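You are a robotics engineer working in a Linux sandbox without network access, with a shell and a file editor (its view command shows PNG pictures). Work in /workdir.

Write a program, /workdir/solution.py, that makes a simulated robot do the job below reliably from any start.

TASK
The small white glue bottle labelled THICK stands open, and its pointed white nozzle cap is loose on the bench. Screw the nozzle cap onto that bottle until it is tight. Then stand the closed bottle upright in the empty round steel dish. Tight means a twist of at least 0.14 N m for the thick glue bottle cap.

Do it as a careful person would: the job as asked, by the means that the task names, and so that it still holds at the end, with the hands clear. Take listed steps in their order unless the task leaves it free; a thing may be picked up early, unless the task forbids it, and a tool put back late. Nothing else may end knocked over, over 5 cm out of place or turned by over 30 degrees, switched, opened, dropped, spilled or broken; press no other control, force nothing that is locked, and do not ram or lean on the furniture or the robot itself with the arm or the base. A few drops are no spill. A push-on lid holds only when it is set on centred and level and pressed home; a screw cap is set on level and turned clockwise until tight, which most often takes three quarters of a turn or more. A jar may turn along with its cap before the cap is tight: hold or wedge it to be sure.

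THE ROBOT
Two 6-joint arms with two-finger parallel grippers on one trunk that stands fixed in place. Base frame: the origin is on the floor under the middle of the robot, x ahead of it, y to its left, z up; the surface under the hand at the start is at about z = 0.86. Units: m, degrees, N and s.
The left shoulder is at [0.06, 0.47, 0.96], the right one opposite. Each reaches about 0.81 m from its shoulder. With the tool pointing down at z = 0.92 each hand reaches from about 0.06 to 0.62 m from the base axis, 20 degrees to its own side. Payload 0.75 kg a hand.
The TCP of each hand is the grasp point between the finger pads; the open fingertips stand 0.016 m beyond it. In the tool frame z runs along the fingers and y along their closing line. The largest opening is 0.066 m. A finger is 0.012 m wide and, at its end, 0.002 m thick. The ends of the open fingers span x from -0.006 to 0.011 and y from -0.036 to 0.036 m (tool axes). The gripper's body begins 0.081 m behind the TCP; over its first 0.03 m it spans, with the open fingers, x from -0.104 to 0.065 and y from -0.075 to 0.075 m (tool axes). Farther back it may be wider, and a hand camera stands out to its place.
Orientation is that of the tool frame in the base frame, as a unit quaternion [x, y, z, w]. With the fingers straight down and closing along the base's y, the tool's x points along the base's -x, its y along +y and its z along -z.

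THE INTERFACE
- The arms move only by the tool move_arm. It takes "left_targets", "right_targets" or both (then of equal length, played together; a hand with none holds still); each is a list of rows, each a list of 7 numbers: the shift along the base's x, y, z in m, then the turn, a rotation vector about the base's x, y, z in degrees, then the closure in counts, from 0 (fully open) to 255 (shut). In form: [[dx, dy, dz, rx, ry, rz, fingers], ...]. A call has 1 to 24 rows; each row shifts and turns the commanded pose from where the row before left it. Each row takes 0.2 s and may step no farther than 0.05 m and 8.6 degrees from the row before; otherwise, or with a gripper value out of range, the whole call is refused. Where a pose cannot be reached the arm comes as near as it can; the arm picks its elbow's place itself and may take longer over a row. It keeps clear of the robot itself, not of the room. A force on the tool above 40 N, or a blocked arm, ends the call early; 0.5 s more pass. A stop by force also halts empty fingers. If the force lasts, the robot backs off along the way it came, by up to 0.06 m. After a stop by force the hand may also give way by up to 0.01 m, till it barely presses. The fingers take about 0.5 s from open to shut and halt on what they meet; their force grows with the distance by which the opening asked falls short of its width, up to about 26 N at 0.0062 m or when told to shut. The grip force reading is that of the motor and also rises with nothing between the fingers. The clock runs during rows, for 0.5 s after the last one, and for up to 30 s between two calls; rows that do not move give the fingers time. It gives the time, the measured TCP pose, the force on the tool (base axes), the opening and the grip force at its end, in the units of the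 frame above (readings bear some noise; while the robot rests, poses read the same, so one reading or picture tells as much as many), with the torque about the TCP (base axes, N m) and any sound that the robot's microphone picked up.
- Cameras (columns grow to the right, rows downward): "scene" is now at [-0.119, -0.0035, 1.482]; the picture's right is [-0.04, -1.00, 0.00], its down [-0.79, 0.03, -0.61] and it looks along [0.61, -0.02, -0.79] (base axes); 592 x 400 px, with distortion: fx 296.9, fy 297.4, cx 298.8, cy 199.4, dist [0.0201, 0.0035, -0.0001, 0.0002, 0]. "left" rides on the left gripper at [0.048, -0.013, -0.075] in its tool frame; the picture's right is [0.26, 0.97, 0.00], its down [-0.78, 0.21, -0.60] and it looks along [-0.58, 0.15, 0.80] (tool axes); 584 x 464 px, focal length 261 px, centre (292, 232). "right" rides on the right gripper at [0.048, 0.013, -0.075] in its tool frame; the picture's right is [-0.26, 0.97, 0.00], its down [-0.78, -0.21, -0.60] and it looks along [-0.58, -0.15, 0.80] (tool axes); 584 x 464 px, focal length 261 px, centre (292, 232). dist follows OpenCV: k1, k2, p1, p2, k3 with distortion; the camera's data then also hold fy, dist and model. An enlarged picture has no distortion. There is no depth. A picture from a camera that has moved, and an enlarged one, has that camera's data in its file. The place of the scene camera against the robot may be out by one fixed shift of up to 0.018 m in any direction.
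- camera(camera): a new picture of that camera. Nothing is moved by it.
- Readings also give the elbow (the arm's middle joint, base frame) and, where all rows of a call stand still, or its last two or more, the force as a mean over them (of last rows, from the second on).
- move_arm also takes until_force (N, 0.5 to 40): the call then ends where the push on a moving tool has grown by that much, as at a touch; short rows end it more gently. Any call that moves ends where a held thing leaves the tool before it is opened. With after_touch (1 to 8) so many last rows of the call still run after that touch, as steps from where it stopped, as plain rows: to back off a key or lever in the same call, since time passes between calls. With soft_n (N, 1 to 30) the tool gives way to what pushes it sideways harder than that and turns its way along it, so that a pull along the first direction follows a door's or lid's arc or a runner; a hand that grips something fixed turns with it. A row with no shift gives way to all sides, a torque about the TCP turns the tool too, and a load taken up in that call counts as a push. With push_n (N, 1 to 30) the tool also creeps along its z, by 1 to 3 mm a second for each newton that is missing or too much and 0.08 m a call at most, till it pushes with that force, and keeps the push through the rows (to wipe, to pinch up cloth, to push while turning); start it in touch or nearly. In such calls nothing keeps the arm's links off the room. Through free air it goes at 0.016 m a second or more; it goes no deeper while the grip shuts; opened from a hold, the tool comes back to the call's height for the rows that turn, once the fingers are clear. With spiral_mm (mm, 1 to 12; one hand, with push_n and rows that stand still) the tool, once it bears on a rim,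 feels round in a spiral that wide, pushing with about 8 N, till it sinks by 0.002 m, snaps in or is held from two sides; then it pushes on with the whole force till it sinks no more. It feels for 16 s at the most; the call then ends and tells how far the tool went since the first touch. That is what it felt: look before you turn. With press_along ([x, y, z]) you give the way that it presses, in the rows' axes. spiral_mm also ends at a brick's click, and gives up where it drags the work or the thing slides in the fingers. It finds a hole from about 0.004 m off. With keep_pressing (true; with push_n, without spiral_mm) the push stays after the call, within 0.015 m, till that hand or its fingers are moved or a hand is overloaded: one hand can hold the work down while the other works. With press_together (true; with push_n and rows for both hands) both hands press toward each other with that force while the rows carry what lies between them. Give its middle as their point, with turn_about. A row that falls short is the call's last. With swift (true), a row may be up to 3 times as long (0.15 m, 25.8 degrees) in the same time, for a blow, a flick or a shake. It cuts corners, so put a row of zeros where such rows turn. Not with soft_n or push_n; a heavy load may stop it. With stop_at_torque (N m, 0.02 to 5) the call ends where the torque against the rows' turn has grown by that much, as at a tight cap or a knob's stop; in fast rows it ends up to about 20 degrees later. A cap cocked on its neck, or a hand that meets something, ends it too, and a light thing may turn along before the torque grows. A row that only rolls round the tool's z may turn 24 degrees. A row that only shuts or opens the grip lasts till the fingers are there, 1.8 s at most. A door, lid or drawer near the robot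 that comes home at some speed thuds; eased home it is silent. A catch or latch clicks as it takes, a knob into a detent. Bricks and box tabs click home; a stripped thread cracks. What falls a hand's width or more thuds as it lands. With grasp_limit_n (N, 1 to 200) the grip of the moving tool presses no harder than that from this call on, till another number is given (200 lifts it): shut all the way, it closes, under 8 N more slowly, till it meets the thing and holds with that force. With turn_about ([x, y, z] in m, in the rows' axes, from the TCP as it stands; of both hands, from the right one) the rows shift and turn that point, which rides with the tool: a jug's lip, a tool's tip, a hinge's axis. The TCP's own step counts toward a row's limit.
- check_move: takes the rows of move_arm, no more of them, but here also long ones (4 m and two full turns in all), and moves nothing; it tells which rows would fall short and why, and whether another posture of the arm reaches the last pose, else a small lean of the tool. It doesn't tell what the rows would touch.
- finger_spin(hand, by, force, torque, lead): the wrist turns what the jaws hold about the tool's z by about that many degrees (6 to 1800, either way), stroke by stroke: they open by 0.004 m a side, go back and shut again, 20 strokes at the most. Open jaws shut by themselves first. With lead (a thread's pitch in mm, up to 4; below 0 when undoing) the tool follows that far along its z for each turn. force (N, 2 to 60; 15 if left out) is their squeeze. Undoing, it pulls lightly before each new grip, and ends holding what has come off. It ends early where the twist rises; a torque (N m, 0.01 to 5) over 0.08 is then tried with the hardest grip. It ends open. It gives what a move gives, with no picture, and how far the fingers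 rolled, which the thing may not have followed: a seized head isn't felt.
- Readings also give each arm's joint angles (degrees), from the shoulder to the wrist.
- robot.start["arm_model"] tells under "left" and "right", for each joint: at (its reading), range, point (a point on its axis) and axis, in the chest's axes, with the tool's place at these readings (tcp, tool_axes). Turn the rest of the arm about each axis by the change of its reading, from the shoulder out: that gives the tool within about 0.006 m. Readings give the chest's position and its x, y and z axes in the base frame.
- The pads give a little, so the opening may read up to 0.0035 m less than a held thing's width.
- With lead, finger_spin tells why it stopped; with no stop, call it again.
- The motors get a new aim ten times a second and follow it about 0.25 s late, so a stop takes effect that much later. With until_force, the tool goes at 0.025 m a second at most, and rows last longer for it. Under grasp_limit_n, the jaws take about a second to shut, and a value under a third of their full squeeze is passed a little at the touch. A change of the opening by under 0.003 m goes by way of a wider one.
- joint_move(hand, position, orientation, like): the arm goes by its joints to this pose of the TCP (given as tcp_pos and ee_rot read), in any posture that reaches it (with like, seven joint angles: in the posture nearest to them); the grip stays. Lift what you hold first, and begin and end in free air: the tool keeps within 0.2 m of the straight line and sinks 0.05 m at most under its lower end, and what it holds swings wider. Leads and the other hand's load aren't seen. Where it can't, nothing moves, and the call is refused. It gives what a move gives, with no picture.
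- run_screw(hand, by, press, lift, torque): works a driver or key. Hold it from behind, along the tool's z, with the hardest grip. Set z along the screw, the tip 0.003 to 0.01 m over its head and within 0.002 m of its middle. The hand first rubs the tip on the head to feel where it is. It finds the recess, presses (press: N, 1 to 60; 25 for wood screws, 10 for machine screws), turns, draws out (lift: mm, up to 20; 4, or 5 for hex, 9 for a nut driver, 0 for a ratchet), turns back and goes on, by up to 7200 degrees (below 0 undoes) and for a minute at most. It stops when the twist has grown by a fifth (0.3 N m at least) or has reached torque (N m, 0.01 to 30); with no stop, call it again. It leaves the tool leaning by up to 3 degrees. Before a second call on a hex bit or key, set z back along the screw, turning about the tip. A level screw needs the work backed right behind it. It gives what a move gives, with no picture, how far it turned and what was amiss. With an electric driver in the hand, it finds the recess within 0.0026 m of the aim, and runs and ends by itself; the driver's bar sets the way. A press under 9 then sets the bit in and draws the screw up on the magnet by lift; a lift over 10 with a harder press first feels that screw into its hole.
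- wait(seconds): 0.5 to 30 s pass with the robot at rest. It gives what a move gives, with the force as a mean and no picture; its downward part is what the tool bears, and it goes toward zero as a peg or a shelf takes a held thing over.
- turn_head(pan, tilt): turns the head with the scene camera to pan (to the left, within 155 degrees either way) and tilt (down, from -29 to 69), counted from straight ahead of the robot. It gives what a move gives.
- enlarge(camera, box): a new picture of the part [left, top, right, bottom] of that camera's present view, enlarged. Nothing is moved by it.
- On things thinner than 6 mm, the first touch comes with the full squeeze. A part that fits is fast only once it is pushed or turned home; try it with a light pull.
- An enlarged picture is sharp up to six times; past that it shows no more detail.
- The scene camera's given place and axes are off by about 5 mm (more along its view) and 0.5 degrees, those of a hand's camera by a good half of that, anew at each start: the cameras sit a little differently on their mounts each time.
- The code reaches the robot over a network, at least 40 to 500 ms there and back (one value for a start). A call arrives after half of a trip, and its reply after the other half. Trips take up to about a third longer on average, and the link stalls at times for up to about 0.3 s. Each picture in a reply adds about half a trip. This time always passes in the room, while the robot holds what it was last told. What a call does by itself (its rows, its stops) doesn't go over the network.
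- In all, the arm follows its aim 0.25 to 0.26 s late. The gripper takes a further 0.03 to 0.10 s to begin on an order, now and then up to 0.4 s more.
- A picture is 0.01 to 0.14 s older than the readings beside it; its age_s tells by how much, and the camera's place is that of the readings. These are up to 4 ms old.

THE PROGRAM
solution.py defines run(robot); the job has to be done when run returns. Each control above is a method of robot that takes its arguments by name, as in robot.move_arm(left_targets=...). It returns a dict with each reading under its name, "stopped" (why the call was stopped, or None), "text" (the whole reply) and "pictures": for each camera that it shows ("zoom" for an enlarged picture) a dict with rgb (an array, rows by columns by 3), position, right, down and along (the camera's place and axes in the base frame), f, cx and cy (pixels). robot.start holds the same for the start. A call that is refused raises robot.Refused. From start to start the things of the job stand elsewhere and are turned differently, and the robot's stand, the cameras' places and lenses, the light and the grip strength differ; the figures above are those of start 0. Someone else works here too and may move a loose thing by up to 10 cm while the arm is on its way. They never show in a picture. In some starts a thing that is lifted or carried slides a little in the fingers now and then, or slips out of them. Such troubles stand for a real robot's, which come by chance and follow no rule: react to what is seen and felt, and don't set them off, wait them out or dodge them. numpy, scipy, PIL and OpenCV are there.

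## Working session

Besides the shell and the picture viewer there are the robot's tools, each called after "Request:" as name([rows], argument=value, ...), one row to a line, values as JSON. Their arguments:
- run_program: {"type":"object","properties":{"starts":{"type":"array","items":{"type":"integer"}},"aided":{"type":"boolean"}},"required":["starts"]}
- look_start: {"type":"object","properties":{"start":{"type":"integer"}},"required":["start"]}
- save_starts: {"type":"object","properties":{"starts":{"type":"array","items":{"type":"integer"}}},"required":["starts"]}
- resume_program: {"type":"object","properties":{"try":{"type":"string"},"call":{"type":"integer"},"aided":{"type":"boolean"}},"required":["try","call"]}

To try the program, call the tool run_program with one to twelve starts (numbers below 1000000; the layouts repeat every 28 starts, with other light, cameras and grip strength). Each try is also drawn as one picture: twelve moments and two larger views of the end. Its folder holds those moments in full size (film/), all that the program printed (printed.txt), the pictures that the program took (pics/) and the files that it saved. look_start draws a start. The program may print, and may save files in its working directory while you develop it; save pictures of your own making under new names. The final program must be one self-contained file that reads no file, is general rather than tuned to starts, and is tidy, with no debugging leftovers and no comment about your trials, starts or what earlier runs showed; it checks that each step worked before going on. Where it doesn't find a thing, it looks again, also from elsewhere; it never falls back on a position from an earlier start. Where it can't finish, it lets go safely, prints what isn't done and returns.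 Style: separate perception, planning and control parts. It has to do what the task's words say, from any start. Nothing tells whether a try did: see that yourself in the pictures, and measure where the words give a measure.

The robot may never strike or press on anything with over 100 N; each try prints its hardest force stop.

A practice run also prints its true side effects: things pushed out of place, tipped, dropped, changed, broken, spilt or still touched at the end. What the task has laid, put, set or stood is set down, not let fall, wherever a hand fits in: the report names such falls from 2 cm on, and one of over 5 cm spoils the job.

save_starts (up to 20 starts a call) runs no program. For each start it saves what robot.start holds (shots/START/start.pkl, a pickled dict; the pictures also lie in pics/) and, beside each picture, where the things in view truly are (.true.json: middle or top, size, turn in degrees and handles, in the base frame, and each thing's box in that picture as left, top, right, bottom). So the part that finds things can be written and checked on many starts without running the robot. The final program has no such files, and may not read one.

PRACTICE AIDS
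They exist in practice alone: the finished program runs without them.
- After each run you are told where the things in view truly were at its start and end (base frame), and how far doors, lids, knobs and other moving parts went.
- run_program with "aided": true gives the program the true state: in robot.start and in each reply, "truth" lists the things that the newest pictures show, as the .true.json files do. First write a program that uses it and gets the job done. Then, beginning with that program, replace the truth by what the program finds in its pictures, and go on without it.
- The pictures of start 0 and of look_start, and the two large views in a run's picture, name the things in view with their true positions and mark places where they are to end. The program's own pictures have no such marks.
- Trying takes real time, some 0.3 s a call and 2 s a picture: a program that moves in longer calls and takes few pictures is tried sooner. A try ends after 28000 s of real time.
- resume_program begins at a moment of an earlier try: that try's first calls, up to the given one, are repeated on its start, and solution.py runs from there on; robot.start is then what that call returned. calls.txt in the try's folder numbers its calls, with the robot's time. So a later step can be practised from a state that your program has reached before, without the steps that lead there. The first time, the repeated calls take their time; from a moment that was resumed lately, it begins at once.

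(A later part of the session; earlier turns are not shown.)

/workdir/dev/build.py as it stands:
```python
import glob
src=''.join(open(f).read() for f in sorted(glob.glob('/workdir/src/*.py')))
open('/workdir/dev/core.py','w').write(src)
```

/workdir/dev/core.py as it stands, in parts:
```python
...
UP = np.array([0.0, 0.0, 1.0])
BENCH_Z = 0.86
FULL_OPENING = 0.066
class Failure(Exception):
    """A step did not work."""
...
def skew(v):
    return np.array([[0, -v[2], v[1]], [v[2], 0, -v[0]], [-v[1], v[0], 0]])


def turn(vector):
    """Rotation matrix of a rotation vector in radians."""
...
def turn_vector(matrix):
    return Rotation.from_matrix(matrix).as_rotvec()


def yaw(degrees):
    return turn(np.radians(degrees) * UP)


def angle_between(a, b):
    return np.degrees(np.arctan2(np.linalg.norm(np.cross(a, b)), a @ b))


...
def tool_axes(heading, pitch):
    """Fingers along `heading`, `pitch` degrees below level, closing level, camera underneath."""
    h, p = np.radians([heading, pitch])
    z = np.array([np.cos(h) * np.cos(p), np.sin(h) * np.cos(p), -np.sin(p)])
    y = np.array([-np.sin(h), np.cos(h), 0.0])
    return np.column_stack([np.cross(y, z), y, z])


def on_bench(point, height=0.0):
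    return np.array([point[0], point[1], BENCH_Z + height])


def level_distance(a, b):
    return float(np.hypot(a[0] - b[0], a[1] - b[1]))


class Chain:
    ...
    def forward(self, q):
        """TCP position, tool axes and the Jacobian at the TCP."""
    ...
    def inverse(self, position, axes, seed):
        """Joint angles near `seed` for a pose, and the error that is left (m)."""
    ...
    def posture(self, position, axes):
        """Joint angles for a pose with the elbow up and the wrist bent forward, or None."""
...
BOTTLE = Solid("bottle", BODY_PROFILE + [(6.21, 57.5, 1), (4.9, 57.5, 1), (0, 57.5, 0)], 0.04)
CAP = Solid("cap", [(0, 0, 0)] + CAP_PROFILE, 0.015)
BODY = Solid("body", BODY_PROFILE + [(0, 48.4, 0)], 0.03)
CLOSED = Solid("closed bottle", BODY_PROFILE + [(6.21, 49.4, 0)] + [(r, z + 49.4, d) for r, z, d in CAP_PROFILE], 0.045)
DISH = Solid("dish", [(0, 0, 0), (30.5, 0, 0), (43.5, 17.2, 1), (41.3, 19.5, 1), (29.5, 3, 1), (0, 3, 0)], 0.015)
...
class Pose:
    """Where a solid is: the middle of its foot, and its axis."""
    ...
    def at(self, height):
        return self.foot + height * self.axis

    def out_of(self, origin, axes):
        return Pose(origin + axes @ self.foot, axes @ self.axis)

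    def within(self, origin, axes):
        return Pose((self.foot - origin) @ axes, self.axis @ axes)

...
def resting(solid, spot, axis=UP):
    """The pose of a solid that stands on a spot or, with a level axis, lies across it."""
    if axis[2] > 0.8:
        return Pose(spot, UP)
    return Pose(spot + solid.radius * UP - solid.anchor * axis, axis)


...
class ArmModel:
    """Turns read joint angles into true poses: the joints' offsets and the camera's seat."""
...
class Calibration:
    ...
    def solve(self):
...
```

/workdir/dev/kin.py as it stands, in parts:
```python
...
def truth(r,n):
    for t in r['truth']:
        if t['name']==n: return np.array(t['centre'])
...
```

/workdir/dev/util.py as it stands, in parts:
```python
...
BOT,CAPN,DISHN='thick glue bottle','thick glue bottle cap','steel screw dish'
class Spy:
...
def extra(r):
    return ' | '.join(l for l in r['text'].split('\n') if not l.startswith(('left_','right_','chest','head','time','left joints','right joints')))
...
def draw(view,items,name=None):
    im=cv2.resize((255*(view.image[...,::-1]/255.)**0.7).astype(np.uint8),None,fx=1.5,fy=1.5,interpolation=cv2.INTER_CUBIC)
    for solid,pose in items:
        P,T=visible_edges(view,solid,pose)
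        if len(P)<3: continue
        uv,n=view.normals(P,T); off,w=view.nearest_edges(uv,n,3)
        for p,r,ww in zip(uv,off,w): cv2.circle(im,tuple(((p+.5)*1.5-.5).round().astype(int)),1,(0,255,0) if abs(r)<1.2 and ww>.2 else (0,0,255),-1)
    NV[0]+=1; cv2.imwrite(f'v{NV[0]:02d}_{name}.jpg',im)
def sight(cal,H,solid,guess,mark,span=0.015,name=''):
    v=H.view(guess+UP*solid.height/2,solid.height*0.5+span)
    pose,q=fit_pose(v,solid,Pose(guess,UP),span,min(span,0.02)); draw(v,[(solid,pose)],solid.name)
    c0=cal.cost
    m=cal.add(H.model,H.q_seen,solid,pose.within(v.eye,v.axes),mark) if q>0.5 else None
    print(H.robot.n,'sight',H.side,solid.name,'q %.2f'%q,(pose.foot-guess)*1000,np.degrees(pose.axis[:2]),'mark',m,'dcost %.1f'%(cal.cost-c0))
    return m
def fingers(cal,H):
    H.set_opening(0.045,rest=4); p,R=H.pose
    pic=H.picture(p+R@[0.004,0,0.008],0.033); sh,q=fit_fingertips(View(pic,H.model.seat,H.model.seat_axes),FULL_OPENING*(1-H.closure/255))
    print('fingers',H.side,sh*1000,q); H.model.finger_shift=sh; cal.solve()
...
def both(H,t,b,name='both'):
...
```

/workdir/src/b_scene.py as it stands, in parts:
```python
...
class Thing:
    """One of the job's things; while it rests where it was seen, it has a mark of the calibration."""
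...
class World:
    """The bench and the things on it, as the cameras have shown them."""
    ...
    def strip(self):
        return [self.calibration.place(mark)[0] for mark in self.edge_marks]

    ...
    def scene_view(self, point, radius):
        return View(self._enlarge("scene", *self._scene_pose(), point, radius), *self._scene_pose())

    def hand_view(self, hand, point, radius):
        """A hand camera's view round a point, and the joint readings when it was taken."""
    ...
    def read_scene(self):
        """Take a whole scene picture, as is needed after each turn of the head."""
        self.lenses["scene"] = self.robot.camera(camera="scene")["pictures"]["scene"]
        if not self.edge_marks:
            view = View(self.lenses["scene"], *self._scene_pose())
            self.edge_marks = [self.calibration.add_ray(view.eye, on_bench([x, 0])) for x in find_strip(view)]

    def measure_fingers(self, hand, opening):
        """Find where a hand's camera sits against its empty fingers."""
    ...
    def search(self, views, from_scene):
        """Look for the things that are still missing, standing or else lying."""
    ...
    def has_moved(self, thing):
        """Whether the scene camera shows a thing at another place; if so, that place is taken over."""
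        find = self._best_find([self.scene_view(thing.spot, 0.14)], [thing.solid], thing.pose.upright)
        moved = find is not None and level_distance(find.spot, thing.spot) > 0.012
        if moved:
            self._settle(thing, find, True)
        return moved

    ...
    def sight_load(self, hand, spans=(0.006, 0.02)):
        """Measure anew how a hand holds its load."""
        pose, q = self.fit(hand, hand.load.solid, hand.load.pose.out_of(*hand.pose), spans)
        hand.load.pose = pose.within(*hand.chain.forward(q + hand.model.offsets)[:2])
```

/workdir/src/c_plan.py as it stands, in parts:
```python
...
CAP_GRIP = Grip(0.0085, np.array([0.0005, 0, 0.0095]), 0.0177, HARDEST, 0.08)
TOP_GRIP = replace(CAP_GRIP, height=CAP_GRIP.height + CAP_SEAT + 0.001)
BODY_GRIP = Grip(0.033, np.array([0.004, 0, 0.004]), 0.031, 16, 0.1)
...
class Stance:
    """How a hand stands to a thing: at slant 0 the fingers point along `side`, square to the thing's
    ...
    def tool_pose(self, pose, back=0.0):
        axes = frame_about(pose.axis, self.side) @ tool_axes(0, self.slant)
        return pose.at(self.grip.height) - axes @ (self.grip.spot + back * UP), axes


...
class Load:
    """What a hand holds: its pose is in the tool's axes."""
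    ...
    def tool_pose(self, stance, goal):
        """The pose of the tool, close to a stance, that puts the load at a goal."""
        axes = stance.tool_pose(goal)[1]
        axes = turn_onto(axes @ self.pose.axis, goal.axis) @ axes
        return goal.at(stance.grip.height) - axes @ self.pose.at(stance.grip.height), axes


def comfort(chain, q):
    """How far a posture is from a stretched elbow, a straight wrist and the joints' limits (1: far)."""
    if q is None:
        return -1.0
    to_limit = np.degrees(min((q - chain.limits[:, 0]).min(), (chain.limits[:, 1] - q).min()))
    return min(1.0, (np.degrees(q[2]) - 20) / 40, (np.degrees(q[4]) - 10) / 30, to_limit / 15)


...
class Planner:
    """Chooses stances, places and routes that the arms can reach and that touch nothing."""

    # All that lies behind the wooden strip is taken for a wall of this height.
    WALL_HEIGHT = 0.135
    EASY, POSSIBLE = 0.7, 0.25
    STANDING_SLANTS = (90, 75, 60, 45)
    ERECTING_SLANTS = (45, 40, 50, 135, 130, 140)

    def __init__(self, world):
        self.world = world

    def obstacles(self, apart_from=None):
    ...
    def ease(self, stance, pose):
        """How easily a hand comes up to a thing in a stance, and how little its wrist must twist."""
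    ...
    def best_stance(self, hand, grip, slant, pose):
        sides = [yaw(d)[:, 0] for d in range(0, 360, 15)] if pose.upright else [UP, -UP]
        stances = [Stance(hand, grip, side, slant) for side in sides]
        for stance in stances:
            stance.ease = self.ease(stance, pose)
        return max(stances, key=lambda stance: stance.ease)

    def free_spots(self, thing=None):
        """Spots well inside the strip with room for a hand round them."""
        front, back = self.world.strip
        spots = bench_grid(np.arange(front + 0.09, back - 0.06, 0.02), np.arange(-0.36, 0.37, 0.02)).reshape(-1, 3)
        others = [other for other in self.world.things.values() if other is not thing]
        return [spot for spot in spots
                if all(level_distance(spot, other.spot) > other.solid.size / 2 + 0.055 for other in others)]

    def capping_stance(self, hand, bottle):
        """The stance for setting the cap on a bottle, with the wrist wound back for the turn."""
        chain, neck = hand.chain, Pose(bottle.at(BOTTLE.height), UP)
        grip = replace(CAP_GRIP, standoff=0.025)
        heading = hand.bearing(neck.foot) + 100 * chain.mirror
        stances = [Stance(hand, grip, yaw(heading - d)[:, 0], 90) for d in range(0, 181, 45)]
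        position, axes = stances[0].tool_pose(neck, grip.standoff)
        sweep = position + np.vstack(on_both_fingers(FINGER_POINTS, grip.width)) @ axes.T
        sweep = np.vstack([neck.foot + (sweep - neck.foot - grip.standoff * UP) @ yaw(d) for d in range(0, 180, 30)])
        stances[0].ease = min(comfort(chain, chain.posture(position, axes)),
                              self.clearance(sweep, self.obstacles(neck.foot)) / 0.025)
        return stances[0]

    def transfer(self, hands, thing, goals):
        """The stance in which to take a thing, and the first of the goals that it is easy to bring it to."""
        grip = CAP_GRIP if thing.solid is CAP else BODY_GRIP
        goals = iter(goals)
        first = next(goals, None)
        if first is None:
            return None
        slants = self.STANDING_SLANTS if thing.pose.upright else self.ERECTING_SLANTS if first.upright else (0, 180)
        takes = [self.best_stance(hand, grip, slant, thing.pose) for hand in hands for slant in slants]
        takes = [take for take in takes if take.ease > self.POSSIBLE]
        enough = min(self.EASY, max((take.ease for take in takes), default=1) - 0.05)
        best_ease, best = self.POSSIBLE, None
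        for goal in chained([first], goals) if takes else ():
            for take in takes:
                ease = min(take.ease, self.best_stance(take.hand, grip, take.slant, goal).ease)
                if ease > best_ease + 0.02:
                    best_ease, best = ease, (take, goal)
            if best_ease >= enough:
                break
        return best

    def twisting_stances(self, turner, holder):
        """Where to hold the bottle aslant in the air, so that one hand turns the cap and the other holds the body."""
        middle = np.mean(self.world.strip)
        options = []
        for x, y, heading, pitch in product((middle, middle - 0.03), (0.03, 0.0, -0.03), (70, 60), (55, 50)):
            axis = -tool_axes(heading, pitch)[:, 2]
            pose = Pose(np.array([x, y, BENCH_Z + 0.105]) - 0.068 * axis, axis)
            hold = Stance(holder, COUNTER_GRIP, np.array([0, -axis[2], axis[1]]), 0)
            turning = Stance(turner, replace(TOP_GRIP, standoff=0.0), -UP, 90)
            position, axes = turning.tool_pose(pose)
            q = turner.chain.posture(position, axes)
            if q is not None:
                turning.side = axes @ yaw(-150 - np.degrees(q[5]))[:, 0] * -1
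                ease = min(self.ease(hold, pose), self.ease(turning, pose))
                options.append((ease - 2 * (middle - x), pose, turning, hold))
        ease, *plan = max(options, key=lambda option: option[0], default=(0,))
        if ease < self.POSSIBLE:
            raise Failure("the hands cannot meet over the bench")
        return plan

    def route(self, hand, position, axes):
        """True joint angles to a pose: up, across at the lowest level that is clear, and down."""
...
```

```bash
cd /workdir && python3 - <<'E'
s=open('/workdir/src/c_plan.py').read()
old=s[s.index('    def capping_stance'):s.index('    def transfer')]
s=s.replace(old,'''    def capping_stance(self, hand, spot):
        """The stance for setting the cap on a bottle, with the wrist wound back; its ease is that of the whole turn."""
        neck, grip = Pose(spot + BOTTLE.height * UP, UP), replace(CAP_GRIP, standoff=0.025)
        stances = [Stance(hand, grip, yaw(hand.bearing(spot) + d)[:, 0], 90) for d in (90, 30, -30, -90)]
        return replace(stances[0], ease=min(self.ease(stance, neck) for stance in stances))

''')
s=s.replace("WALL_HEIGHT = 0.135","WALL_HEIGHT = 0.125")
s=s.replace('''            turning = Stance(turner, replace(TOP_GRIP, standoff=0.0), -UP, 90)
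            position, axes = turning.tool_pose(pose)
            q = turner.chain.posture(position, axes)
            if q is not None:
                turning.side = axes @ yaw(-150 - np.degrees(q[5]))[:, 0] * -1
''','''            turning = Stance(turner, replace(TOP_GRIP, standoff=0.0), UP, 90)
            q = turner.chain.posture(*turning.tool_pose(pose))
            if q is not None:
                turning.side = turn(axis * (np.radians(155) + q[5])) @ UP
''')
open('/workdir/src/c_plan.py','w').write(s)
E
cat > src/d_ctrl.py <<'E'


# ======================================================================================
# Control: the arms
# ======================================================================================

class Hand:
    """One arm, moved in true (calibrated) poses, with the joints' stiction allowed for."""

    # How far each joint's command runs ahead of the joint before it moves.
    DEAD_BAND = np.radians([0.14, 1.0, 0.25, 0.22, 0.25, 0.22])
    # Fine moves use the joints that stick least: the waist, the elbow and the wrist's bend.
    NIMBLE = np.array([1.0, 0.1, 1.0, 0.05, 1.0, 0.0])

    def __init__(self, robot, side, hands):
        self.robot, self.side, self.hands = robot, side, hands
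        self.model = ArmModel(side, robot.start)
        self.chain = self.model.chain
        self.slack, self.closure, self.load = np.zeros(6), 0, None
        self.read(robot.start)

    def read(self, reply):
        value = {key[len(self.side) + 1:]: v for key, v in reply.items() if key.startswith(self.side + "_")}
        axes = Rotation.from_quat(value["ee_rot"]).as_matrix()
        self.q = self.chain.inverse(np.array(value["tcp_pos"]), axes,
                                    np.radians(value["joint angles"])[self.chain.index])[0]
        self.width = value["width"]
        self.twist = -float(np.array(value["moment"]) @ axes[:, 2])

    @property
    def pose(self):
        return self.chain.forward(self.q + self.model.offsets)[:2]

    @property
    def holding(self):
        return self.load is not None and self.width > 0.5 * self.load.width

    def point(self, spot):
        """Where a spot given in the tool's axes is."""
        position, axes = self.pose
        return position + axes @ spot

    def bearing(self, point):
        """Heading from the shoulder to a point, in degrees."""
        dx, dy = point[:2] - self.chain.shoulder[:2]
        return np.degrees(np.arctan2(dy, dx))

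    def call(self, control, **arguments):
        try:
            reply = getattr(self.robot, control)(**arguments)
        except self.robot.Refused as refusal:
            raise Failure(f"the robot refused a call: {refusal}")
        for hand in self.hands:
            hand.read(reply)
        if self.load is not None and not self.holding:
            raise Failure(f"the {self.load.solid.name} slipped out of the {self.side} hand")
        if reply["stopped"]:
            self.slack = np.zeros(6)
            raise Failure(f"the {self.side} arm was stopped: {reply['stopped']}")

    def play(self, steps, rest=1, **options):
        """Play shifts and turns (m, degrees), cut into rows that are allowed, then rest for some rows."""
        rows = []
        for step in steps:
            count = int(np.ceil(max(np.linalg.norm(step[:3]) / 0.045, np.linalg.norm(step[3:]) / 8.3, 1)))
            rows += [[*map(float, step / count), self.closure]] * count
        rows += [[0.0] * 6 + [self.closure]] * rest
        for i in range(0, len(rows), 24):
            self.call("move_arm", **{self.side + "_targets": rows[i:i + 24]}, **options)

    def _step(self, before, after):
        (p0, r0, _), (p1, r1, _) = self.chain.forward(before), self.chain.forward(after)
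        return np.r_[p1 - p0, np.degrees(turn_vector(r1 @ r0.T))]

    def follow(self, path):
        """Go through a list of true joint angles."""
        q, command, steps = self.q, self.q + self.DEAD_BAND * self.slack, []
        for target in np.array(path) - self.model.offsets:
            self.slack = np.where(np.abs(target - q) > 0.0005, np.sign(target - q), self.slack)
            steps.append(self._step(command, target + self.DEAD_BAND * self.slack))
            q, command = target, target + self.DEAD_BAND * self.slack
        self.play(steps)

    def move(self, position, axes):
        """Go straight to a pose; a second go makes up for what the arm fell short."""
        for _ in range(2):
            start, start_axes = self.pose
            rotation = turn_vector(axes @ start_axes.T)
            count = int(np.ceil(max(np.linalg.norm(position - start) / 0.012, np.linalg.norm(rotation) / 0.08, 1)))
            q, path = self.q + self.model.offsets, []
            for t in np.arange(1, count + 1) / count:
                q, error = self.chain.inverse(start + t * (position - start), turn(t * rotation) @ start_axes, q)
                if error > 0.004:
                    raise Failure(f"a pose is out of the {self.side} hand's reach")
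                path.append(q)
            self.follow(path)
            if np.linalg.norm(self.pose[0] - position) < 0.007:
                return

    def _nimble_step(self, q, spot, shift):
        _, axes, jacobian = self.chain.forward(q)
        rate = (jacobian[:3] - skew(axes @ spot) @ jacobian[3:]) * self.NIMBLE
        return self.NIMBLE * (rate.T @ np.linalg.solve(rate @ rate.T + 1e-5 * np.eye(3), shift))

    def poise(self, position, axes, spot, height):
        """Go to where nudges that lower a spot of the tool by `height` end in a pose."""
        q = self.chain.inverse(position, axes, self.q + self.model.offsets)[0]
        self.move(*self.chain.forward(q + self._nimble_step(q, spot, height * UP))[:2])

    def nudge(self, spot, shift):
        """Shift a spot of the tool a little."""
        before = self.q
        self.play([self._step(before, before + self._nimble_step(before + self.model.offsets, spot, shift))])
        self.slack = np.where(np.abs(self.q - before) > 0.001, np.sign(self.q - before), self.slack)

    def home_in(self, spot, target, tolerance=0.0012):
        """Nudge a spot of the tool onto a target."""
        for _ in range(8):
            error = target - self.point(spot)
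            if np.linalg.norm(error) < tolerance:
                return
            self.nudge(spot, 0.8 * error)
        if np.linalg.norm(target - self.point(spot)) > 0.004:
            raise Failure(f"the {self.side} hand is held up short of its aim")

    def lower(self, spot, target, beyond):
        """Nudge a spot of the tool down over a target, till it is `beyond` under it or bears on something."""
        heights = []
        for _ in range(30):
            error = target - self.point(spot)
            heights.append(-error[2])
            stalled = len(heights) > 4 and heights[-5] - heights[-1] < 0.001
            if heights[-1] < -beyond or (stalled and heights[-1] < 0.005):
                break
            self.nudge(spot, np.r_[0.7 * error[:2], -0.002])
        return heights[-1]

    def roll(self, degrees, step=8.0, **options):
        """Roll the tool about its own z; positive is clockwise, seen from the wrist."""
        count = int(np.ceil(abs(degrees) / step))
        self.play([np.r_[0, 0, 0, self.chain.forward(self.q)[1][:, 2] * degrees / count]] * count, **options)
        self.slack[5] = np.sign(degrees) * self.chain.mirror

    def open(self, opening):
        self.load, self.closure = None, int(round(255 * (1 - opening / FULL_OPENING)))
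        self.play([], rest=4)

    def shut(self, grip):
        """Shut the fingers; they must stop at the width of the thing."""
        self.closure = 255
        self.play([], rest=8, grasp_limit_n=grip.force)
        if not grip.width - 0.008 < self.width < grip.width + 0.003:
            raise Failure(f"the {self.side} hand's fingers stopped at {1000 * self.width:.0f} mm")

    def mean_twist(self, count):
        """The twist that resists a clockwise roll, as a mean over some readings."""
        readings = [self.twist]
        while len(readings) < count:
            self.call("wait", seconds=0.5)
            readings.append(self.twist)
        return float(np.mean(readings))
E
cat > src/e_job.py <<'E'


# ======================================================================================
# Control: the steps of the job
# ======================================================================================

class Skills:
    """Moves that are guided by the cameras and checked."""

    def __init__(self, world, planner):
        self.world, self.planner = world, planner

    def travel(self, hand, position, axes):
        hand.follow(self.planner.route(hand, position, axes))

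    def park(self, hand):
        """Take a hand out of the scene camera's view of the strip."""
        position = np.array([self.world.strip[0] + 0.03, hand.chain.shoulder[1], BENCH_Z + 0.19])
        if np.linalg.norm(hand.pose[0] - position) > 0.05:
            self.travel(hand, position, tool_axes(0, 90))
        if hand.model.finger_shift is None:
            hand.open(0.044)
            self.world.measure_fingers(hand, 0.044)

    def back_off(self, hand, distance):
        """Draw a hand back along its fingers, as far as it can go."""
        position, axes = hand.pose
        for back in np.arange(distance, 0.01, -0.02):
            if comfort(hand.chain, hand.chain.posture(position - back * axes[:, 2], axes)) > 0:
                return hand.move(position - back * axes[:, 2], axes)

    def pick(self, name, stance):
        """Close in on a thing, looking again at each stage, and grip it."""
        hand, grip, thing = stance.hand, stance.grip, self.world.things[name]
        hand.open(grip.opening)
        self.travel(hand, *stance.tool_pose(thing.pose, grip.standoff))
        if self.world.has_moved(thing):
            raise Failure(f"the {name} has been moved")
        self.world.sight(hand, thing)
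        for back in (0.065, 0.035):
            if self.planner.ease(stance, thing.pose) < 0.1:
                raise Failure(f"there is no room to grip the {name} this way")
            hand.move(*stance.tool_pose(thing.pose, back))
            self.world.sight(hand, thing)
        hand.move(*stance.tool_pose(thing.pose, 0.004))
        hand.home_in(grip.spot, thing.pose.at(grip.height))
        hand.shut(grip)
        hand.load = Load(thing.solid, thing.pose.within(*hand.pose), stance, hand.width)
        del self.world.things[name]

    def carry(self, hand, stance, goal, height):
        """Bring the load to some height over a goal, and look how it sits in the fingers."""
        self.travel(hand, *hand.load.tool_pose(stance, Pose(goal.foot + height * UP, goal.axis)))
        self.world.sight_load(hand)

    def stance_at(self, hand, goal):
        """The best stance at a goal for the way in which a hand holds its load."""
        return self.planner.best_stance(hand, hand.load.stance.grip, hand.load.stance.slant, goal)

    def put(self, hand, goal):
        """Set the load down at a goal and let go."""
        stance = self.stance_at(hand, goal)
        self.carry(hand, stance, goal, 0.03)
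        self.set_down(hand, stance, goal)

    def set_down(self, hand, stance, goal):
        load, grip = hand.load, stance.grip
        spot = load.pose.at(grip.height)
        hand.poise(*load.tool_pose(stance, goal), spot, 0.009)
        if hand.lower(spot, goal.at(grip.height), 0.0015) > 0.006:
            raise Failure(f"the {load.solid.name} does not come down to the bench")
        self.let_go(hand)

    def let_go(self, hand):
        load = hand.load
        self.world.things["cap" if load.solid is CAP else "bottle"] = Thing(load.solid, load.pose.out_of(*hand.pose))
        hand.open(load.stance.grip.opening)
        self.back_off(hand, load.stance.grip.standoff)

    def put_in_dish(self, hand):
        """Stand the load in the middle of the dish."""
        dish = self.world.things["dish"]
        for _ in range(3):
            stance = self.stance_at(hand, dish_floor(dish))
            if stance.ease < self.planner.POSSIBLE:
                raise Failure(f"the dish is out of the {hand.side} hand's reach")
            self.carry(hand, stance, dish_floor(dish), 0.05)
            if not self.world.has_moved(dish):
                self.world.sight(hand, dish)
                hand.move(*hand.load.tool_pose(stance, Pose(dish_floor(dish).at(0.025), UP)))
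                return self.set_down(hand, stance, dish_floor(dish))
        raise Failure("the dish keeps being moved")

    def _hover_over_neck(self, hand, bottle):
        """Bring the held cap over the bottle's neck, and measure both."""
        for _ in range(3):
            stance = self.planner.capping_stance(hand, bottle.spot)
            if stance.ease < 0.4:
                raise Failure("the bottle stands badly for setting the cap on")
            self.carry(hand, stance, Pose(bottle.pose.at(BOTTLE.height), UP), 0.025)
            if not self.world.has_moved(bottle):
                self.world.sight(hand, bottle)
                return stance
        raise Failure("the bottle keeps being moved")

    def start_cap(self, hand):
        """Set the held cap on the bottle and turn it till the thread holds; the bottle becomes the load."""
        load, bottle = hand.load, self.world.things["bottle"]
        for _ in range(4):
            stance = self._hover_over_neck(hand, bottle)
            if angle_between(load.pose.axis, -UP) > 5 or np.hypot(*load.pose.at(0.007)[:2]) > 0.003:
                raise Failure("the cap sits askew in the fingers")
            hand.poise(*load.tool_pose(stance, Pose(bottle.pose.at(BOTTLE.height), UP)), load.pose.foot, 0.012)
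            self.world.sight_load(hand)
            self.world.sight(hand, bottle)
            if not bottle.pose.upright:
                raise Failure("the bottle has fallen over")
            neck = bottle.pose.at(BOTTLE.height)
            hand.lower(load.pose.foot, neck, 0.004)
            hand.roll(50, push_n=6)
            if hand.point(load.pose.foot)[2] < neck[2] - 0.0025:
                hand.roll(100, push_n=6)
            if self._lift_bottle(hand, bottle):
                return
        raise Failure("the cap does not catch the bottle's thread")

    def _lift_bottle(self, hand, bottle):
        """Lift the cap a little, and see whether the bottle comes along."""
        position, axes = hand.pose
        hand.move(position + 0.02 * UP, axes)
        cap = hand.load.pose.out_of(*hand.pose)
        body, _ = self.world.fit(hand, BODY, Pose(cap.at(-0.062), cap.axis), (0.02, 0.03))
        if (cap.foot - body.foot) @ cap.axis > BOTTLE.height:
            return False
        load = hand.load
        load.solid, load.pose = CLOSED, Pose(load.pose.at(-CAP_SEAT - 0.001), load.pose.axis)
        load.stance = replace(load.stance, grip=TOP_GRIP)
        del self.world.things["bottle"]
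        return True

    def _hold_body(self, hold, body):
        """Grip the body of the bottle that the other hand holds in the air."""
        hand, grip = hold.hand, hold.grip
        hand.open(FULL_OPENING)
        self.travel(hand, *hold.tool_pose(body, grip.standoff))
        for back, spans in ((0.075, (0.04, 0.06)), (0.04, (0.015, 0.03)), (0.006, (0.01, 0.02))):
            body, _ = self.world.fit(hand, BODY, body, spans)
            hand.move(*hold.tool_pose(body, back))
        body, _ = self.world.fit(hand, BODY, body, (0.006, 0.015))
        hand.home_in(grip.spot, body.at(grip.height), 0.0015)
        hand.shut(grip)

    def tighten(self, turner, holder):
        """Hold the body with one hand and turn the cap with the other till it is tight; gives the twist."""
        pose, turning, hold = self.planner.twisting_stances(turner, holder)
        self.carry(turner, turning, pose, 0.0)
        friction = []
        for _ in range(4):
            turner.roll(3)
            friction.append(turner.mean_twist(4))
        self._hold_body(hold, turner.load.pose.out_of(*turner.pose))
        twist = self._turn_cap(turner, np.mean(friction))
        holder.open(FULL_OPENING)
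        self.back_off(holder, hold.grip.standoff)
        self.park(holder)
        return twist

    @staticmethod
    def _turn_cap(hand, friction):
        """Turn in small steps till the twist is well over what is asked, or grows no more."""
        twists = []
        while hand.q[5] < np.radians(165):
            hand.roll(5 if len(twists) < 2 else 3)
            if hand.twist - friction > 0.09 or len(twists) >= 2:
                twist = hand.mean_twist(6) - friction
                twists = twists + [twist] if twist > 0.07 else []
                if twist > TWIST_AIM or len(twists) > 16:
                    return hand.mean_twist(16) - friction
        return 0.0


TWIST_ASKED, TWIST_AIM = 0.14, 0.21


def dish_floor(dish):
    return Pose(dish.pose.at(0.002), UP)


class Job:
    """Looks at the bench, does the next step that it calls for, and begins anew after any failure."""

    ROUNDS = 24

    def __init__(self, robot):
        self.hands = []
        self.hands += [Hand(robot, side, self.hands) for side in ("left", "right")]
        self.left, self.right = self.hands
        self.world = World(robot, self.hands)
        self.planner = Planner(self.world)
        self.skills = Skills(self.world, self.planner)
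        self.tight = False

    def aim_head(self, pan):
        self.right.call("turn_head", pan=pan, tilt=50)
        self.world.read_scene()

    def survey(self):
        """Find the things with the scene camera; for what is missing, look from elsewhere."""
        world = self.world
        for hand in self.hands:
            self.skills.park(hand)
        world.things = {}
        middle = np.mean(world.strip)
        world.search([world.scene_view(on_bench([middle + 0.01, y]), 0.16) for y in (-0.34, 0.0, 0.34)], True)
        for y in (-0.1, 0.1, -0.3, 0.3, -0.55, 0.55):
            if world.missing:
                hand, spot = self.left if y > 0 else self.right, on_bench([middle, y])
                axes = tool_axes(hand.bearing(spot) + np.sign(y) * 20, 90)
                self.skills.travel(hand, spot + 0.17 * UP + 0.09 * axes[:, 0], axes)
                world.search([world.hand_view(hand, spot, 0.3)[0]], False)
                self.skills.park(hand)
        if world.missing:
            raise Failure("not found: the " + " and the ".join(world.missing))

    def shift(self, name, goals):
        """Take a thing to the first of some goals that a hand can manage."""
        plan = self.planner.transfer(self.hands, self.world.things[name], goals)
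        if plan is None:
            return False
        stance, goal = plan
        self.skills.pick(name, stance)
        self.skills.put(stance.hand, goal)
        return True

    def bring_to_right_hand(self, name):
        """Stand a thing where the right hand can work on it from above."""
        thing, planner = self.world.things[name], self.planner
        spots = planner.working_spots(self.right, thing)
        if not (self.shift(name, (Pose(spot, UP) for spot in spots))
                or not thing.pose.upright and self.shift(name, planner.erectable_poses(self.hands, thing, spots))):
            raise Failure(f"no hand can move the {name}")

    def close_bottle(self):
        """Put the cap on if it is still loose on the bench, and screw it tight."""
        right, skills, things = self.right, self.skills, self.world.things
        bottle = things["bottle"]
        if not bottle.pose.upright or self.planner.capping_stance(right, bottle.spot).ease < 0.6:
            return self.bring_to_right_hand("bottle")
        name, grip = ("bottle", replace(TOP_GRIP, standoff=0.05)) if self.world.closed else ("cap", CAP_GRIP)
        stance = self.planner.best_stance(right, grip, 90, things[name].pose)
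        if not things[name].pose.upright or stance.ease < 0.35:
            return self.bring_to_right_hand(name)
        skills.pick(name, stance)
        if name == "cap":
            skills.start_cap(right)
        twist = skills.tighten(right, self.left)
        print(f"The cap is turned to a twist of {twist:.2f} N m.")
        self.tight = twist > TWIST_ASKED + 0.025
        if self.tight and skills.stance_at(right, dish_floor(things["dish"])).ease > 0.45:
            skills.put_in_dish(right)
        else:
            self.put_aside(right, things["dish"].spot if self.tight else right.pose[0])

    def put_aside(self, hand, near):
        """Set a hand's load down on the free spot nearest to a point."""
        for spot in sorted(self.planner.free_spots(), key=lambda spot: level_distance(spot, near)):
            goal = resting(hand.load.solid, spot, UP)
            if self.skills.stance_at(hand, goal).ease > 0.6:
                return self.skills.put(hand, goal)
        raise Failure(f"there is no place to set the {hand.load.solid.name} down")

    def deliver(self):
        """Bring the closed bottle to the dish, or at least nearer to it."""
        bottle, dish = self.world.things["bottle"], self.world.things["dish"]
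        plan = self.planner.transfer(self.hands, bottle, [dish_floor(dish)])
        if plan is not None:
            self.skills.pick("bottle", plan[0])
            return self.skills.put_in_dish(plan[0].hand)
        spots = sorted(self.planner.free_spots(bottle), key=lambda spot: level_distance(spot, dish.spot))
        if not self.shift("bottle", (Pose(spot, UP) for spot in spots)):
            self.bring_to_right_hand("bottle")

    def recover(self):
        """After a failure: set down what is still held, and draw the hands back."""
        for hand in sorted(self.hands, key=lambda hand: hand.holding):
            try:
                if hand.holding:
                    self.put_aside(hand, hand.pose[0])
                elif hand.pose[0][2] < BENCH_Z + 0.15:
                    hand.open(min(max(hand.width + 0.02, 0.045), FULL_OPENING))
                    self.skills.back_off(hand, 0.08)
                hand.load = None
                self.skills.park(hand)
            except Failure as failure:
                print(f"While clearing up: {failure}.")

    @property
    def delivered(self):
        bottle, dish = self.world.things["bottle"], self.world.things["dish"]
        return bottle.pose.upright and level_distance(bottle.spot, dish.spot) < 0.017

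    def run(self):
        self.aim_head(0)
        for _ in range(self.ROUNDS):
            try:
                if any(hand.holding for hand in self.hands):
                    raise Failure("a hand is not free")
                self.survey()
                self.tight = self.tight and self.world.closed
                if not self.tight:
                    self.close_bottle()
                elif not self.delivered:
                    self.deliver()
                else:
                    print("Done: the bottle is closed tight and stands in the dish.")
                    return
            except Failure as failure:
                print(f"Beginning anew: {failure}.")
                self.recover()
        print("Not done: " + ("the bottle is not in the dish." if self.tight else
                              "the cap is not tight and the bottle is not in the dish."))


def run(robot):
    Job(robot).run()
E
python3 - <<'E'
s=open('/workdir/src/c_plan.py').read()
s=s.replace('''    def transfer(self''','''    def working_spots(self, hand, thing):
        """Free spots for a thing: first those where a hand can cap a bottle with ease, the nearest first."""
        def cost(spot):
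            return (max(0.85 - self.capping_stance(hand, spot).ease, 0) + level_distance(spot, hand.chain.shoulder) / 2
                    + level_distance(spot, thing.spot) + abs(spot[0] - np.mean(self.world.strip)) / 2)

        return sorted((spot for spot in self.free_spots(thing) if level_distance(spot, thing.spot) > 0.03), key=cost)

    def erectable_poses(self, hands, thing, spots):
        """Lying poses on some spots from which a hand can stand a thing up."""
        grip = CAP_GRIP if thing.solid is CAP else BODY_GRIP
        for spot, degrees in product(spots, range(0, 360, 30)):
            pose = resting(thing.solid, spot, yaw(degrees)[:, 0])
            if any(self.best_stance(hand, grip, slant, pose).ease > 0.5
                   for hand, slant in product(hands, self.ERECTING_SLANTS)):
                yield pose

    def transfer(self''')
open('/workdir/src/c_plan.py','w').write(s)
E
cat > dev/dbg.py <<'E'
"""dev wrapper: runs core.Job with tracing"""
import sys,time,pickle,traceback; sys.path.insert(0,'/workdir/dev')
from util import *
import core
LOG=open('log.txt','w')
def log(*a): print(*a,file=LOG,flush=True)
def instrument(robot,job,drawing=True):
    t0=time.time()
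    def tag(): return f"[{robot.n} t{robot.last.get('time') or ''}]"
    def wrap(cls,name,fmt=None):
        f=getattr(cls,name)
        def g(*a,**k):
            try: r=f(*a,**k)
            except Failure as e: log(tag(),name,'FAIL',e); raise
            if fmt: 
                s=fmt(r,*a,**k)
                if s: log(tag(),name,s)
            return r
        setattr(cls,name,staticmethod(g) if isinstance(cls.__dict__.get(name),staticmethod) else g)
    def tr(solid):
        t=robot.truth.get({'cap':CAPN,'dish':DISHN}.get(solid.name,BOT)); return t
    def err(solid,pose):
        t=tr(solid)
        if not t: return ''
        h=0.058 if solid in(CLOSED,BODY) else solid.height
        return f"err {(pose.at(h/2)-t['centre'])*1000} truetilt {t['tilt']}"
    fp=core.fit_pose
    def fit_pose(view,solid,guess,span,depth,**k):
        pose,q=fp(view,solid,guess,span,depth,**k)
        if drawing: draw(view,[(solid,pose)],f'{robot.n}_{solid.name[:3]}')
        log(tag(),f'  fit {solid.name} span {span} q {q:.2f} shift {(pose.at(solid.anchor)-guess.at(solid.anchor))*1000} dtilt {angle_between(pose.axis,guess.axis):.1f}',err(solid,pose)); return pose,q
    core.fit_pose=fit_pose
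    ff=core.fit_fingertips
    def fft(*a): r=ff(*a); log(tag(),'fingers',r[0]*1000,'%.2f'%r[1]); return r
    core.fit_fingertips=fft
    wrap(World,'_best_find',lambda r,w,v,s,u: f"{s[0].name} up={u} "+(f"{r.solid.name} {r.match:.2f} {r.spot[:2]*1000} {r.axis} {err(r.solid,resting(r.solid,r.spot,r.axis))}" if r else 'None'))
    wrap(World,'sight',lambda r,w,h,t: f"mark {t.mark} cost {w.calibration.cost:.0f} off {np.degrees(h.model.offsets)} {err(t.solid,t.pose)}")
    wrap(World,'sight_load',lambda r,w,h,*a: f"foot {h.load.pose.foot*1000} axis {h.load.pose.axis} w {h.width*1000:.1f}")
    wrap(Planner,'transfer',lambda r,*a: r and f"{r[0].hand.side} slant {r[0].slant} ease {r[0].ease:.2f} goal {r[1].foot} {r[1].axis}")
    wrap(Planner,'twisting_stances',lambda r,*a: f"{r[0].at(0.068)} {r[0].axis}")
    wrap(Skills,'travel',lambda r,s,h,p,A: f"{h.side} to {p*1000} miss {(h.pose[0]-p)*1000} q {np.degrees(h.q).round()}")
    wrap(Skills,'pick',lambda r,s,n,st: f"{n} slant {st.slant} ease {st.ease:.2f} w {st.hand.width*1000:.1f} foot {st.hand.load.pose.foot*1000}")
    wrap(Hand,'home_in',lambda r,h,s,t,*a: f"{(t-h.point(s))*1000}")
    wrap(Hand,'lower',lambda r,h,s,t,b: f"{(h.point(s)-t)*1000} tilt {h.load.pose.out_of(*h.pose).tilt:.1f} F {robot.last.get(h.side+'_force')}")
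    wrap(Hand,'roll',lambda r,h,d,**k: abs(d)>20 and f"{d} tcp {h.pose[0]*1000} twist {h.twist:.2f}")
    wrap(Hand,'mean_twist',lambda r,h,c: f"{r:.3f} q6 {np.degrees(h.q[5]):.0f}")
    wrap(Hand,'shut',lambda r,h,g: f"{h.side} w {h.width*1000:.1f} f {robot.last.get(h.side+'_grasp_force')}")
    wrap(Skills,'_lift_bottle',lambda r,*a: str(r))
    call=Hand.call
    def c(h,control,**k):
        try: call(h,control,**k)
        finally:
            e=extra(robot.last)
            if 'sound' in e or 'stop' in e: log(tag(),'   !!',e[:300])
    Hand.call=c
    sv=Job.survey
    def survey(j):
        for h in j.hands: j.skills.park(h)
        snap(robot,j,f'state_{robot.n}.pkl'); log(tag(),'--- survey'); sv(j)
    Job.survey=survey
def snap(robot,job,name):
    w=job.world; w.robot=None
    for h in job.hands: h.robot=None
    pickle.dump(job,open(name,'wb')); w.robot=robot
    for h in job.hands: h.robot=robot
def main(robot,state=None,**k):
    robot=Spy(robot); t=time.time()
    if state:
        job=pickle.load(open(state,'rb')); job.world.robot=robot
        for h in job.hands: h.robot=robot
        job.hands[0].call('wait',seconds=0.5)
    else: job=Job(robot)
    instrument(robot,job,**k)
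    job.run()
    print('calls',robot.n,'real %.0f s'%(time.time()-t),'cpu %.0f'%time.process_time())
E
cat > solution.py <<'E'
import sys; sys.path.insert(0,'/workdir/dev')
import dbg
def run(robot): dbg.main(robot)
E
ls src; python3 dev/build.py && cat > dev/t10.py <<'E'
import sys,time; sys.path.insert(0,'/workdir/dev')
from util import *
class Fake:
    start=pickle.load(open('/workdir/shots/16/start.pkl','rb'))
job=Job(Fake()); w=job.world; P=job.planner; cal=w.calibration
for cx in(0.35,0.40,0.45):
    cal.marks=[np.array([cx-0.135,0]),np.array([cx+0.14,0])]; w.edge_marks=[0,1]
    w.things={'dish':Thing(DISH,Pose(on_bench([cx,0.05]),UP))}
    t=time.time(); pose,tu,ho=P.twisting_stances(job.right,job.left)
    print(cx,pose.at(0.068),pose.axis,'%.2f %.2f'%(P.ease(tu,pose),P.ease(ho,pose)),np.degrees(job.right.chain.posture(*tu.tool_pose(pose))).round(),np.degrees(job.left.chain.posture(*ho.tool_pose(pose))).round(),time.time()-t)
    for b in([cx+0.1,0.1],[cx-0.1,0.1],[cx+0.11,-0.18],[cx,-0.02]):
        w.things={'dish':Thing(DISH,Pose(on_bench([cx,0.25]),UP)),'cap':Thing(CAP,Pose(on_bench([cx,-0.13]),UP)),'bottle':Thing(BOTTLE,Pose(on_bench(b),UP))}
        t=time.time(); th=w.things['bottle']; sp=P.working_spots(job.right,th); t1=time.time()-t
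        r=P.transfer(job.hands,th,(Pose(s,UP) for s in sp))
        print('  ',np.array(b),'capease %.2f'%P.capping_stance(job.right,th.spot).ease,r and (r[0].hand.side,r[0].slant,round(r[0].ease,2),r[1].foot,round(P.capping_stance(job.right,r[1].foot).ease,2)),'%.1f %.1f'%(t1,time.time()-t))
E
python3 dev/t10.py
```

```text
a_geo.py
b_perc.py
b_scene.py
c_plan.py
d_ctrl.py
e_job.py
0.35 [0.35 0.03 0.96] [-0.2  -0.54  0.82] 0.97 0.96 [  57.   24.   81.   11.   41. -155.] [  40.   20.  108.   81.   40. -122.] 0.09614324569702148
   [0.45 0.1 ] capease -1.00 ('left', 45, np.float64(0.97), array([ 0.34, -0.04,  0.86]), np.float64(0.97)) 0.9 1.4
   [0.25 0.1 ] capease -1.00 ('left', 75, np.float64(1.0), array([ 0.3 , -0.02,  0.86]), np.float64(0.98)) 0.9 1.5
   [ 0.46 -0.18] capease -0.66 ('right', 60, np.float64(0.76), array([ 0.39, -0.2 ,  0.86]), np.float64(0.98)) 0.8 1.0
   [ 0.35 -0.02] capease 0.73 ('right', 75, np.float64(1.0), array([ 0.3 , -0.2 ,  0.86]), np.float64(0.98)) 0.7 1.1
0.4 [ 0.4  -0.03  0.96] [-0.2  -0.54  0.82] 0.97 0.96 [  48.   21.   86.   19.   41. -155.] [  42.   32.   87.   71.   41. -109.] 0.06799697875976562
   [0.5 0.1] capease -1.00 ('left', 45, np.float64(0.97), array([ 0.35, -0.04,  0.86]), np.float64(0.9)) 0.7 0.9
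   [0.3 0.1] capease -1.00 ('left', 60, np.float64(0.98), array([ 0.35, -0.04,  0.86]), np.float64(0.9)) 0.6 1.0
   [ 0.51 -0.18] capease -0.65 ('right', 60, np.float64(0.76), array([ 0.44, -0.2 ,  0.86]), np.float64(0.98)) 0.6 0.9
   [ 0.4  -0.02] capease 0.21 ('right', 75, np.float64(1.0), array([ 0.35, -0.2 ,  0.86]), np.float64(0.98)) 0.6 1.0
0.45 [ 0.45 -0.03  0.96] [-0.22 -0.6   0.77] 0.96 0.96 [  42.   26.   81.   27.   40. -155.] [ 39.  38.  72.  56.  48. -96.] 0.08340144157409668
   [0.55 0.1 ] capease -1.00 ('left', 45, np.float64(0.97), array([ 0.41, -0.06,  0.86]), np.float64(0.73)) 0.6 1.5
   [0.35 0.1 ] capease -1.00 ('right', 60, np.float64(0.99), array([ 0.41, -0.2 ,  0.86]), np.float64(0.98)) 0.6 0.9
   [ 0.56 -0.18] capease -0.03 ('right', 60, np.float64(0.77), array([ 0.49, -0.2 ,  0.86]), np.float64(0.98)) 0.6 0.9
   [ 0.45 -0.02] capease -1.00 ('right', 60, np.float64(0.99), array([ 0.41, -0.2 ,  0.86]), np.float64(0.98)) 0.7 1.0
```

Request:
run_program(starts=[16], aided=true)

```text
start 16: the program ran to its end; ended at 330 s after 261 calls; force stops 0; side effects: none; picture: runs/023_start16/film.png
truly, at the start (base frame, m): thick glue bottle middle [0.401, -0.075, 0.889], turned -176.0 degrees; screw dish top [0.315, 0.068, 0.862], turned -175.0 degrees; steel screw dish middle [0.315, 0.068, 0.869], turned -175.0 degrees; thick glue bottle cap middle [0.35, -0.13, 0.881], turned -90.0 degrees; green battery middle [0.51, -0.135, 0.887], turned -90.0 degrees; black spare pickup middle [0.54, -0.21, 0.873], turned -90.0 degrees; bass thumbwheel middle [0.661, 0.112, 0.971], turned to 0.0 degrees (shut 0.0, open 360.0); soldering iron middle [0.641, -0.335, 0.904], turned 0.0 degrees; pickup selector switch middle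 [0.6, 0.316, 0.967], turned to -0.0 degrees (shut -22.0, open 22.0); soldering iron stand middle [0.63, -0.335, 0.889], turned -90.0 degrees
truly, at the end (base frame, m): thick glue bottle middle [0.314, 0.066, 0.893], turned -28.0 degrees; screw dish top [0.315, 0.068, 0.862], turned -175.0 degrees; pickup screw middle [0.51, 0.492, 0.865], turned -90.0 degrees; pickup screw middle [0.51, 0.522, 0.865], turned -90.0 degrees; guitar bridge middle [0.545, 0.485, 0.869], turned -10.0 degrees; pickup selector switch middle [0.6, 0.316, 0.967], turned to -0.0 degrees (shut -22.0, open 22.0); felt oil pad middle [0.535, 0.68, 0.877], turned -90.0 degrees; green buffing compound bar middle [0.603, 0.432, 0.871], turned -84.0 degrees; soldering iron cord middle [0.61, -0.475, 0.868]; soldering iron middle [0.641, -0.335, 0.904], turned 0.0 degrees; thick glue bottle cap middle [0.314, 0.066, 0.935], turned -68.0 degrees; old toothbrush middle [0.615, 0.58, 0.871], turned -88.0 degrees; black spare pickup middle [0.54, -0.21, 0.873], turned -90.0 degrees
truly, parts that move: bass thumbwheel turns from 0 (shut) to 360 (open) degrees: 0 at the start, 0 to 0 on the way, 0 at the end; pickup selector switch turns from -22 (shut) to 22 (open) degrees: -0 at the start, -0 to -0 on the way, -0 at the end; tailpiece turns from 0 (shut) to 110 (open) degrees: -0 at the start, -0 to -0 on the way, -0 at the end; treble thumbwheel turns from 0 (shut) to 360 (open) degrees: 0 at the start, 0 to 0 on the way, 0 at the end; neck volume knob turns from 0 (shut) to 300 (open) degrees: 0 at the start, 0 to 0 on the way, 0 at the end
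The cap is turned to a twist of 0.20 N m.
Done: the bottle is closed tight and stands in the dish.
calls 261 real 589 s cpu 39
```

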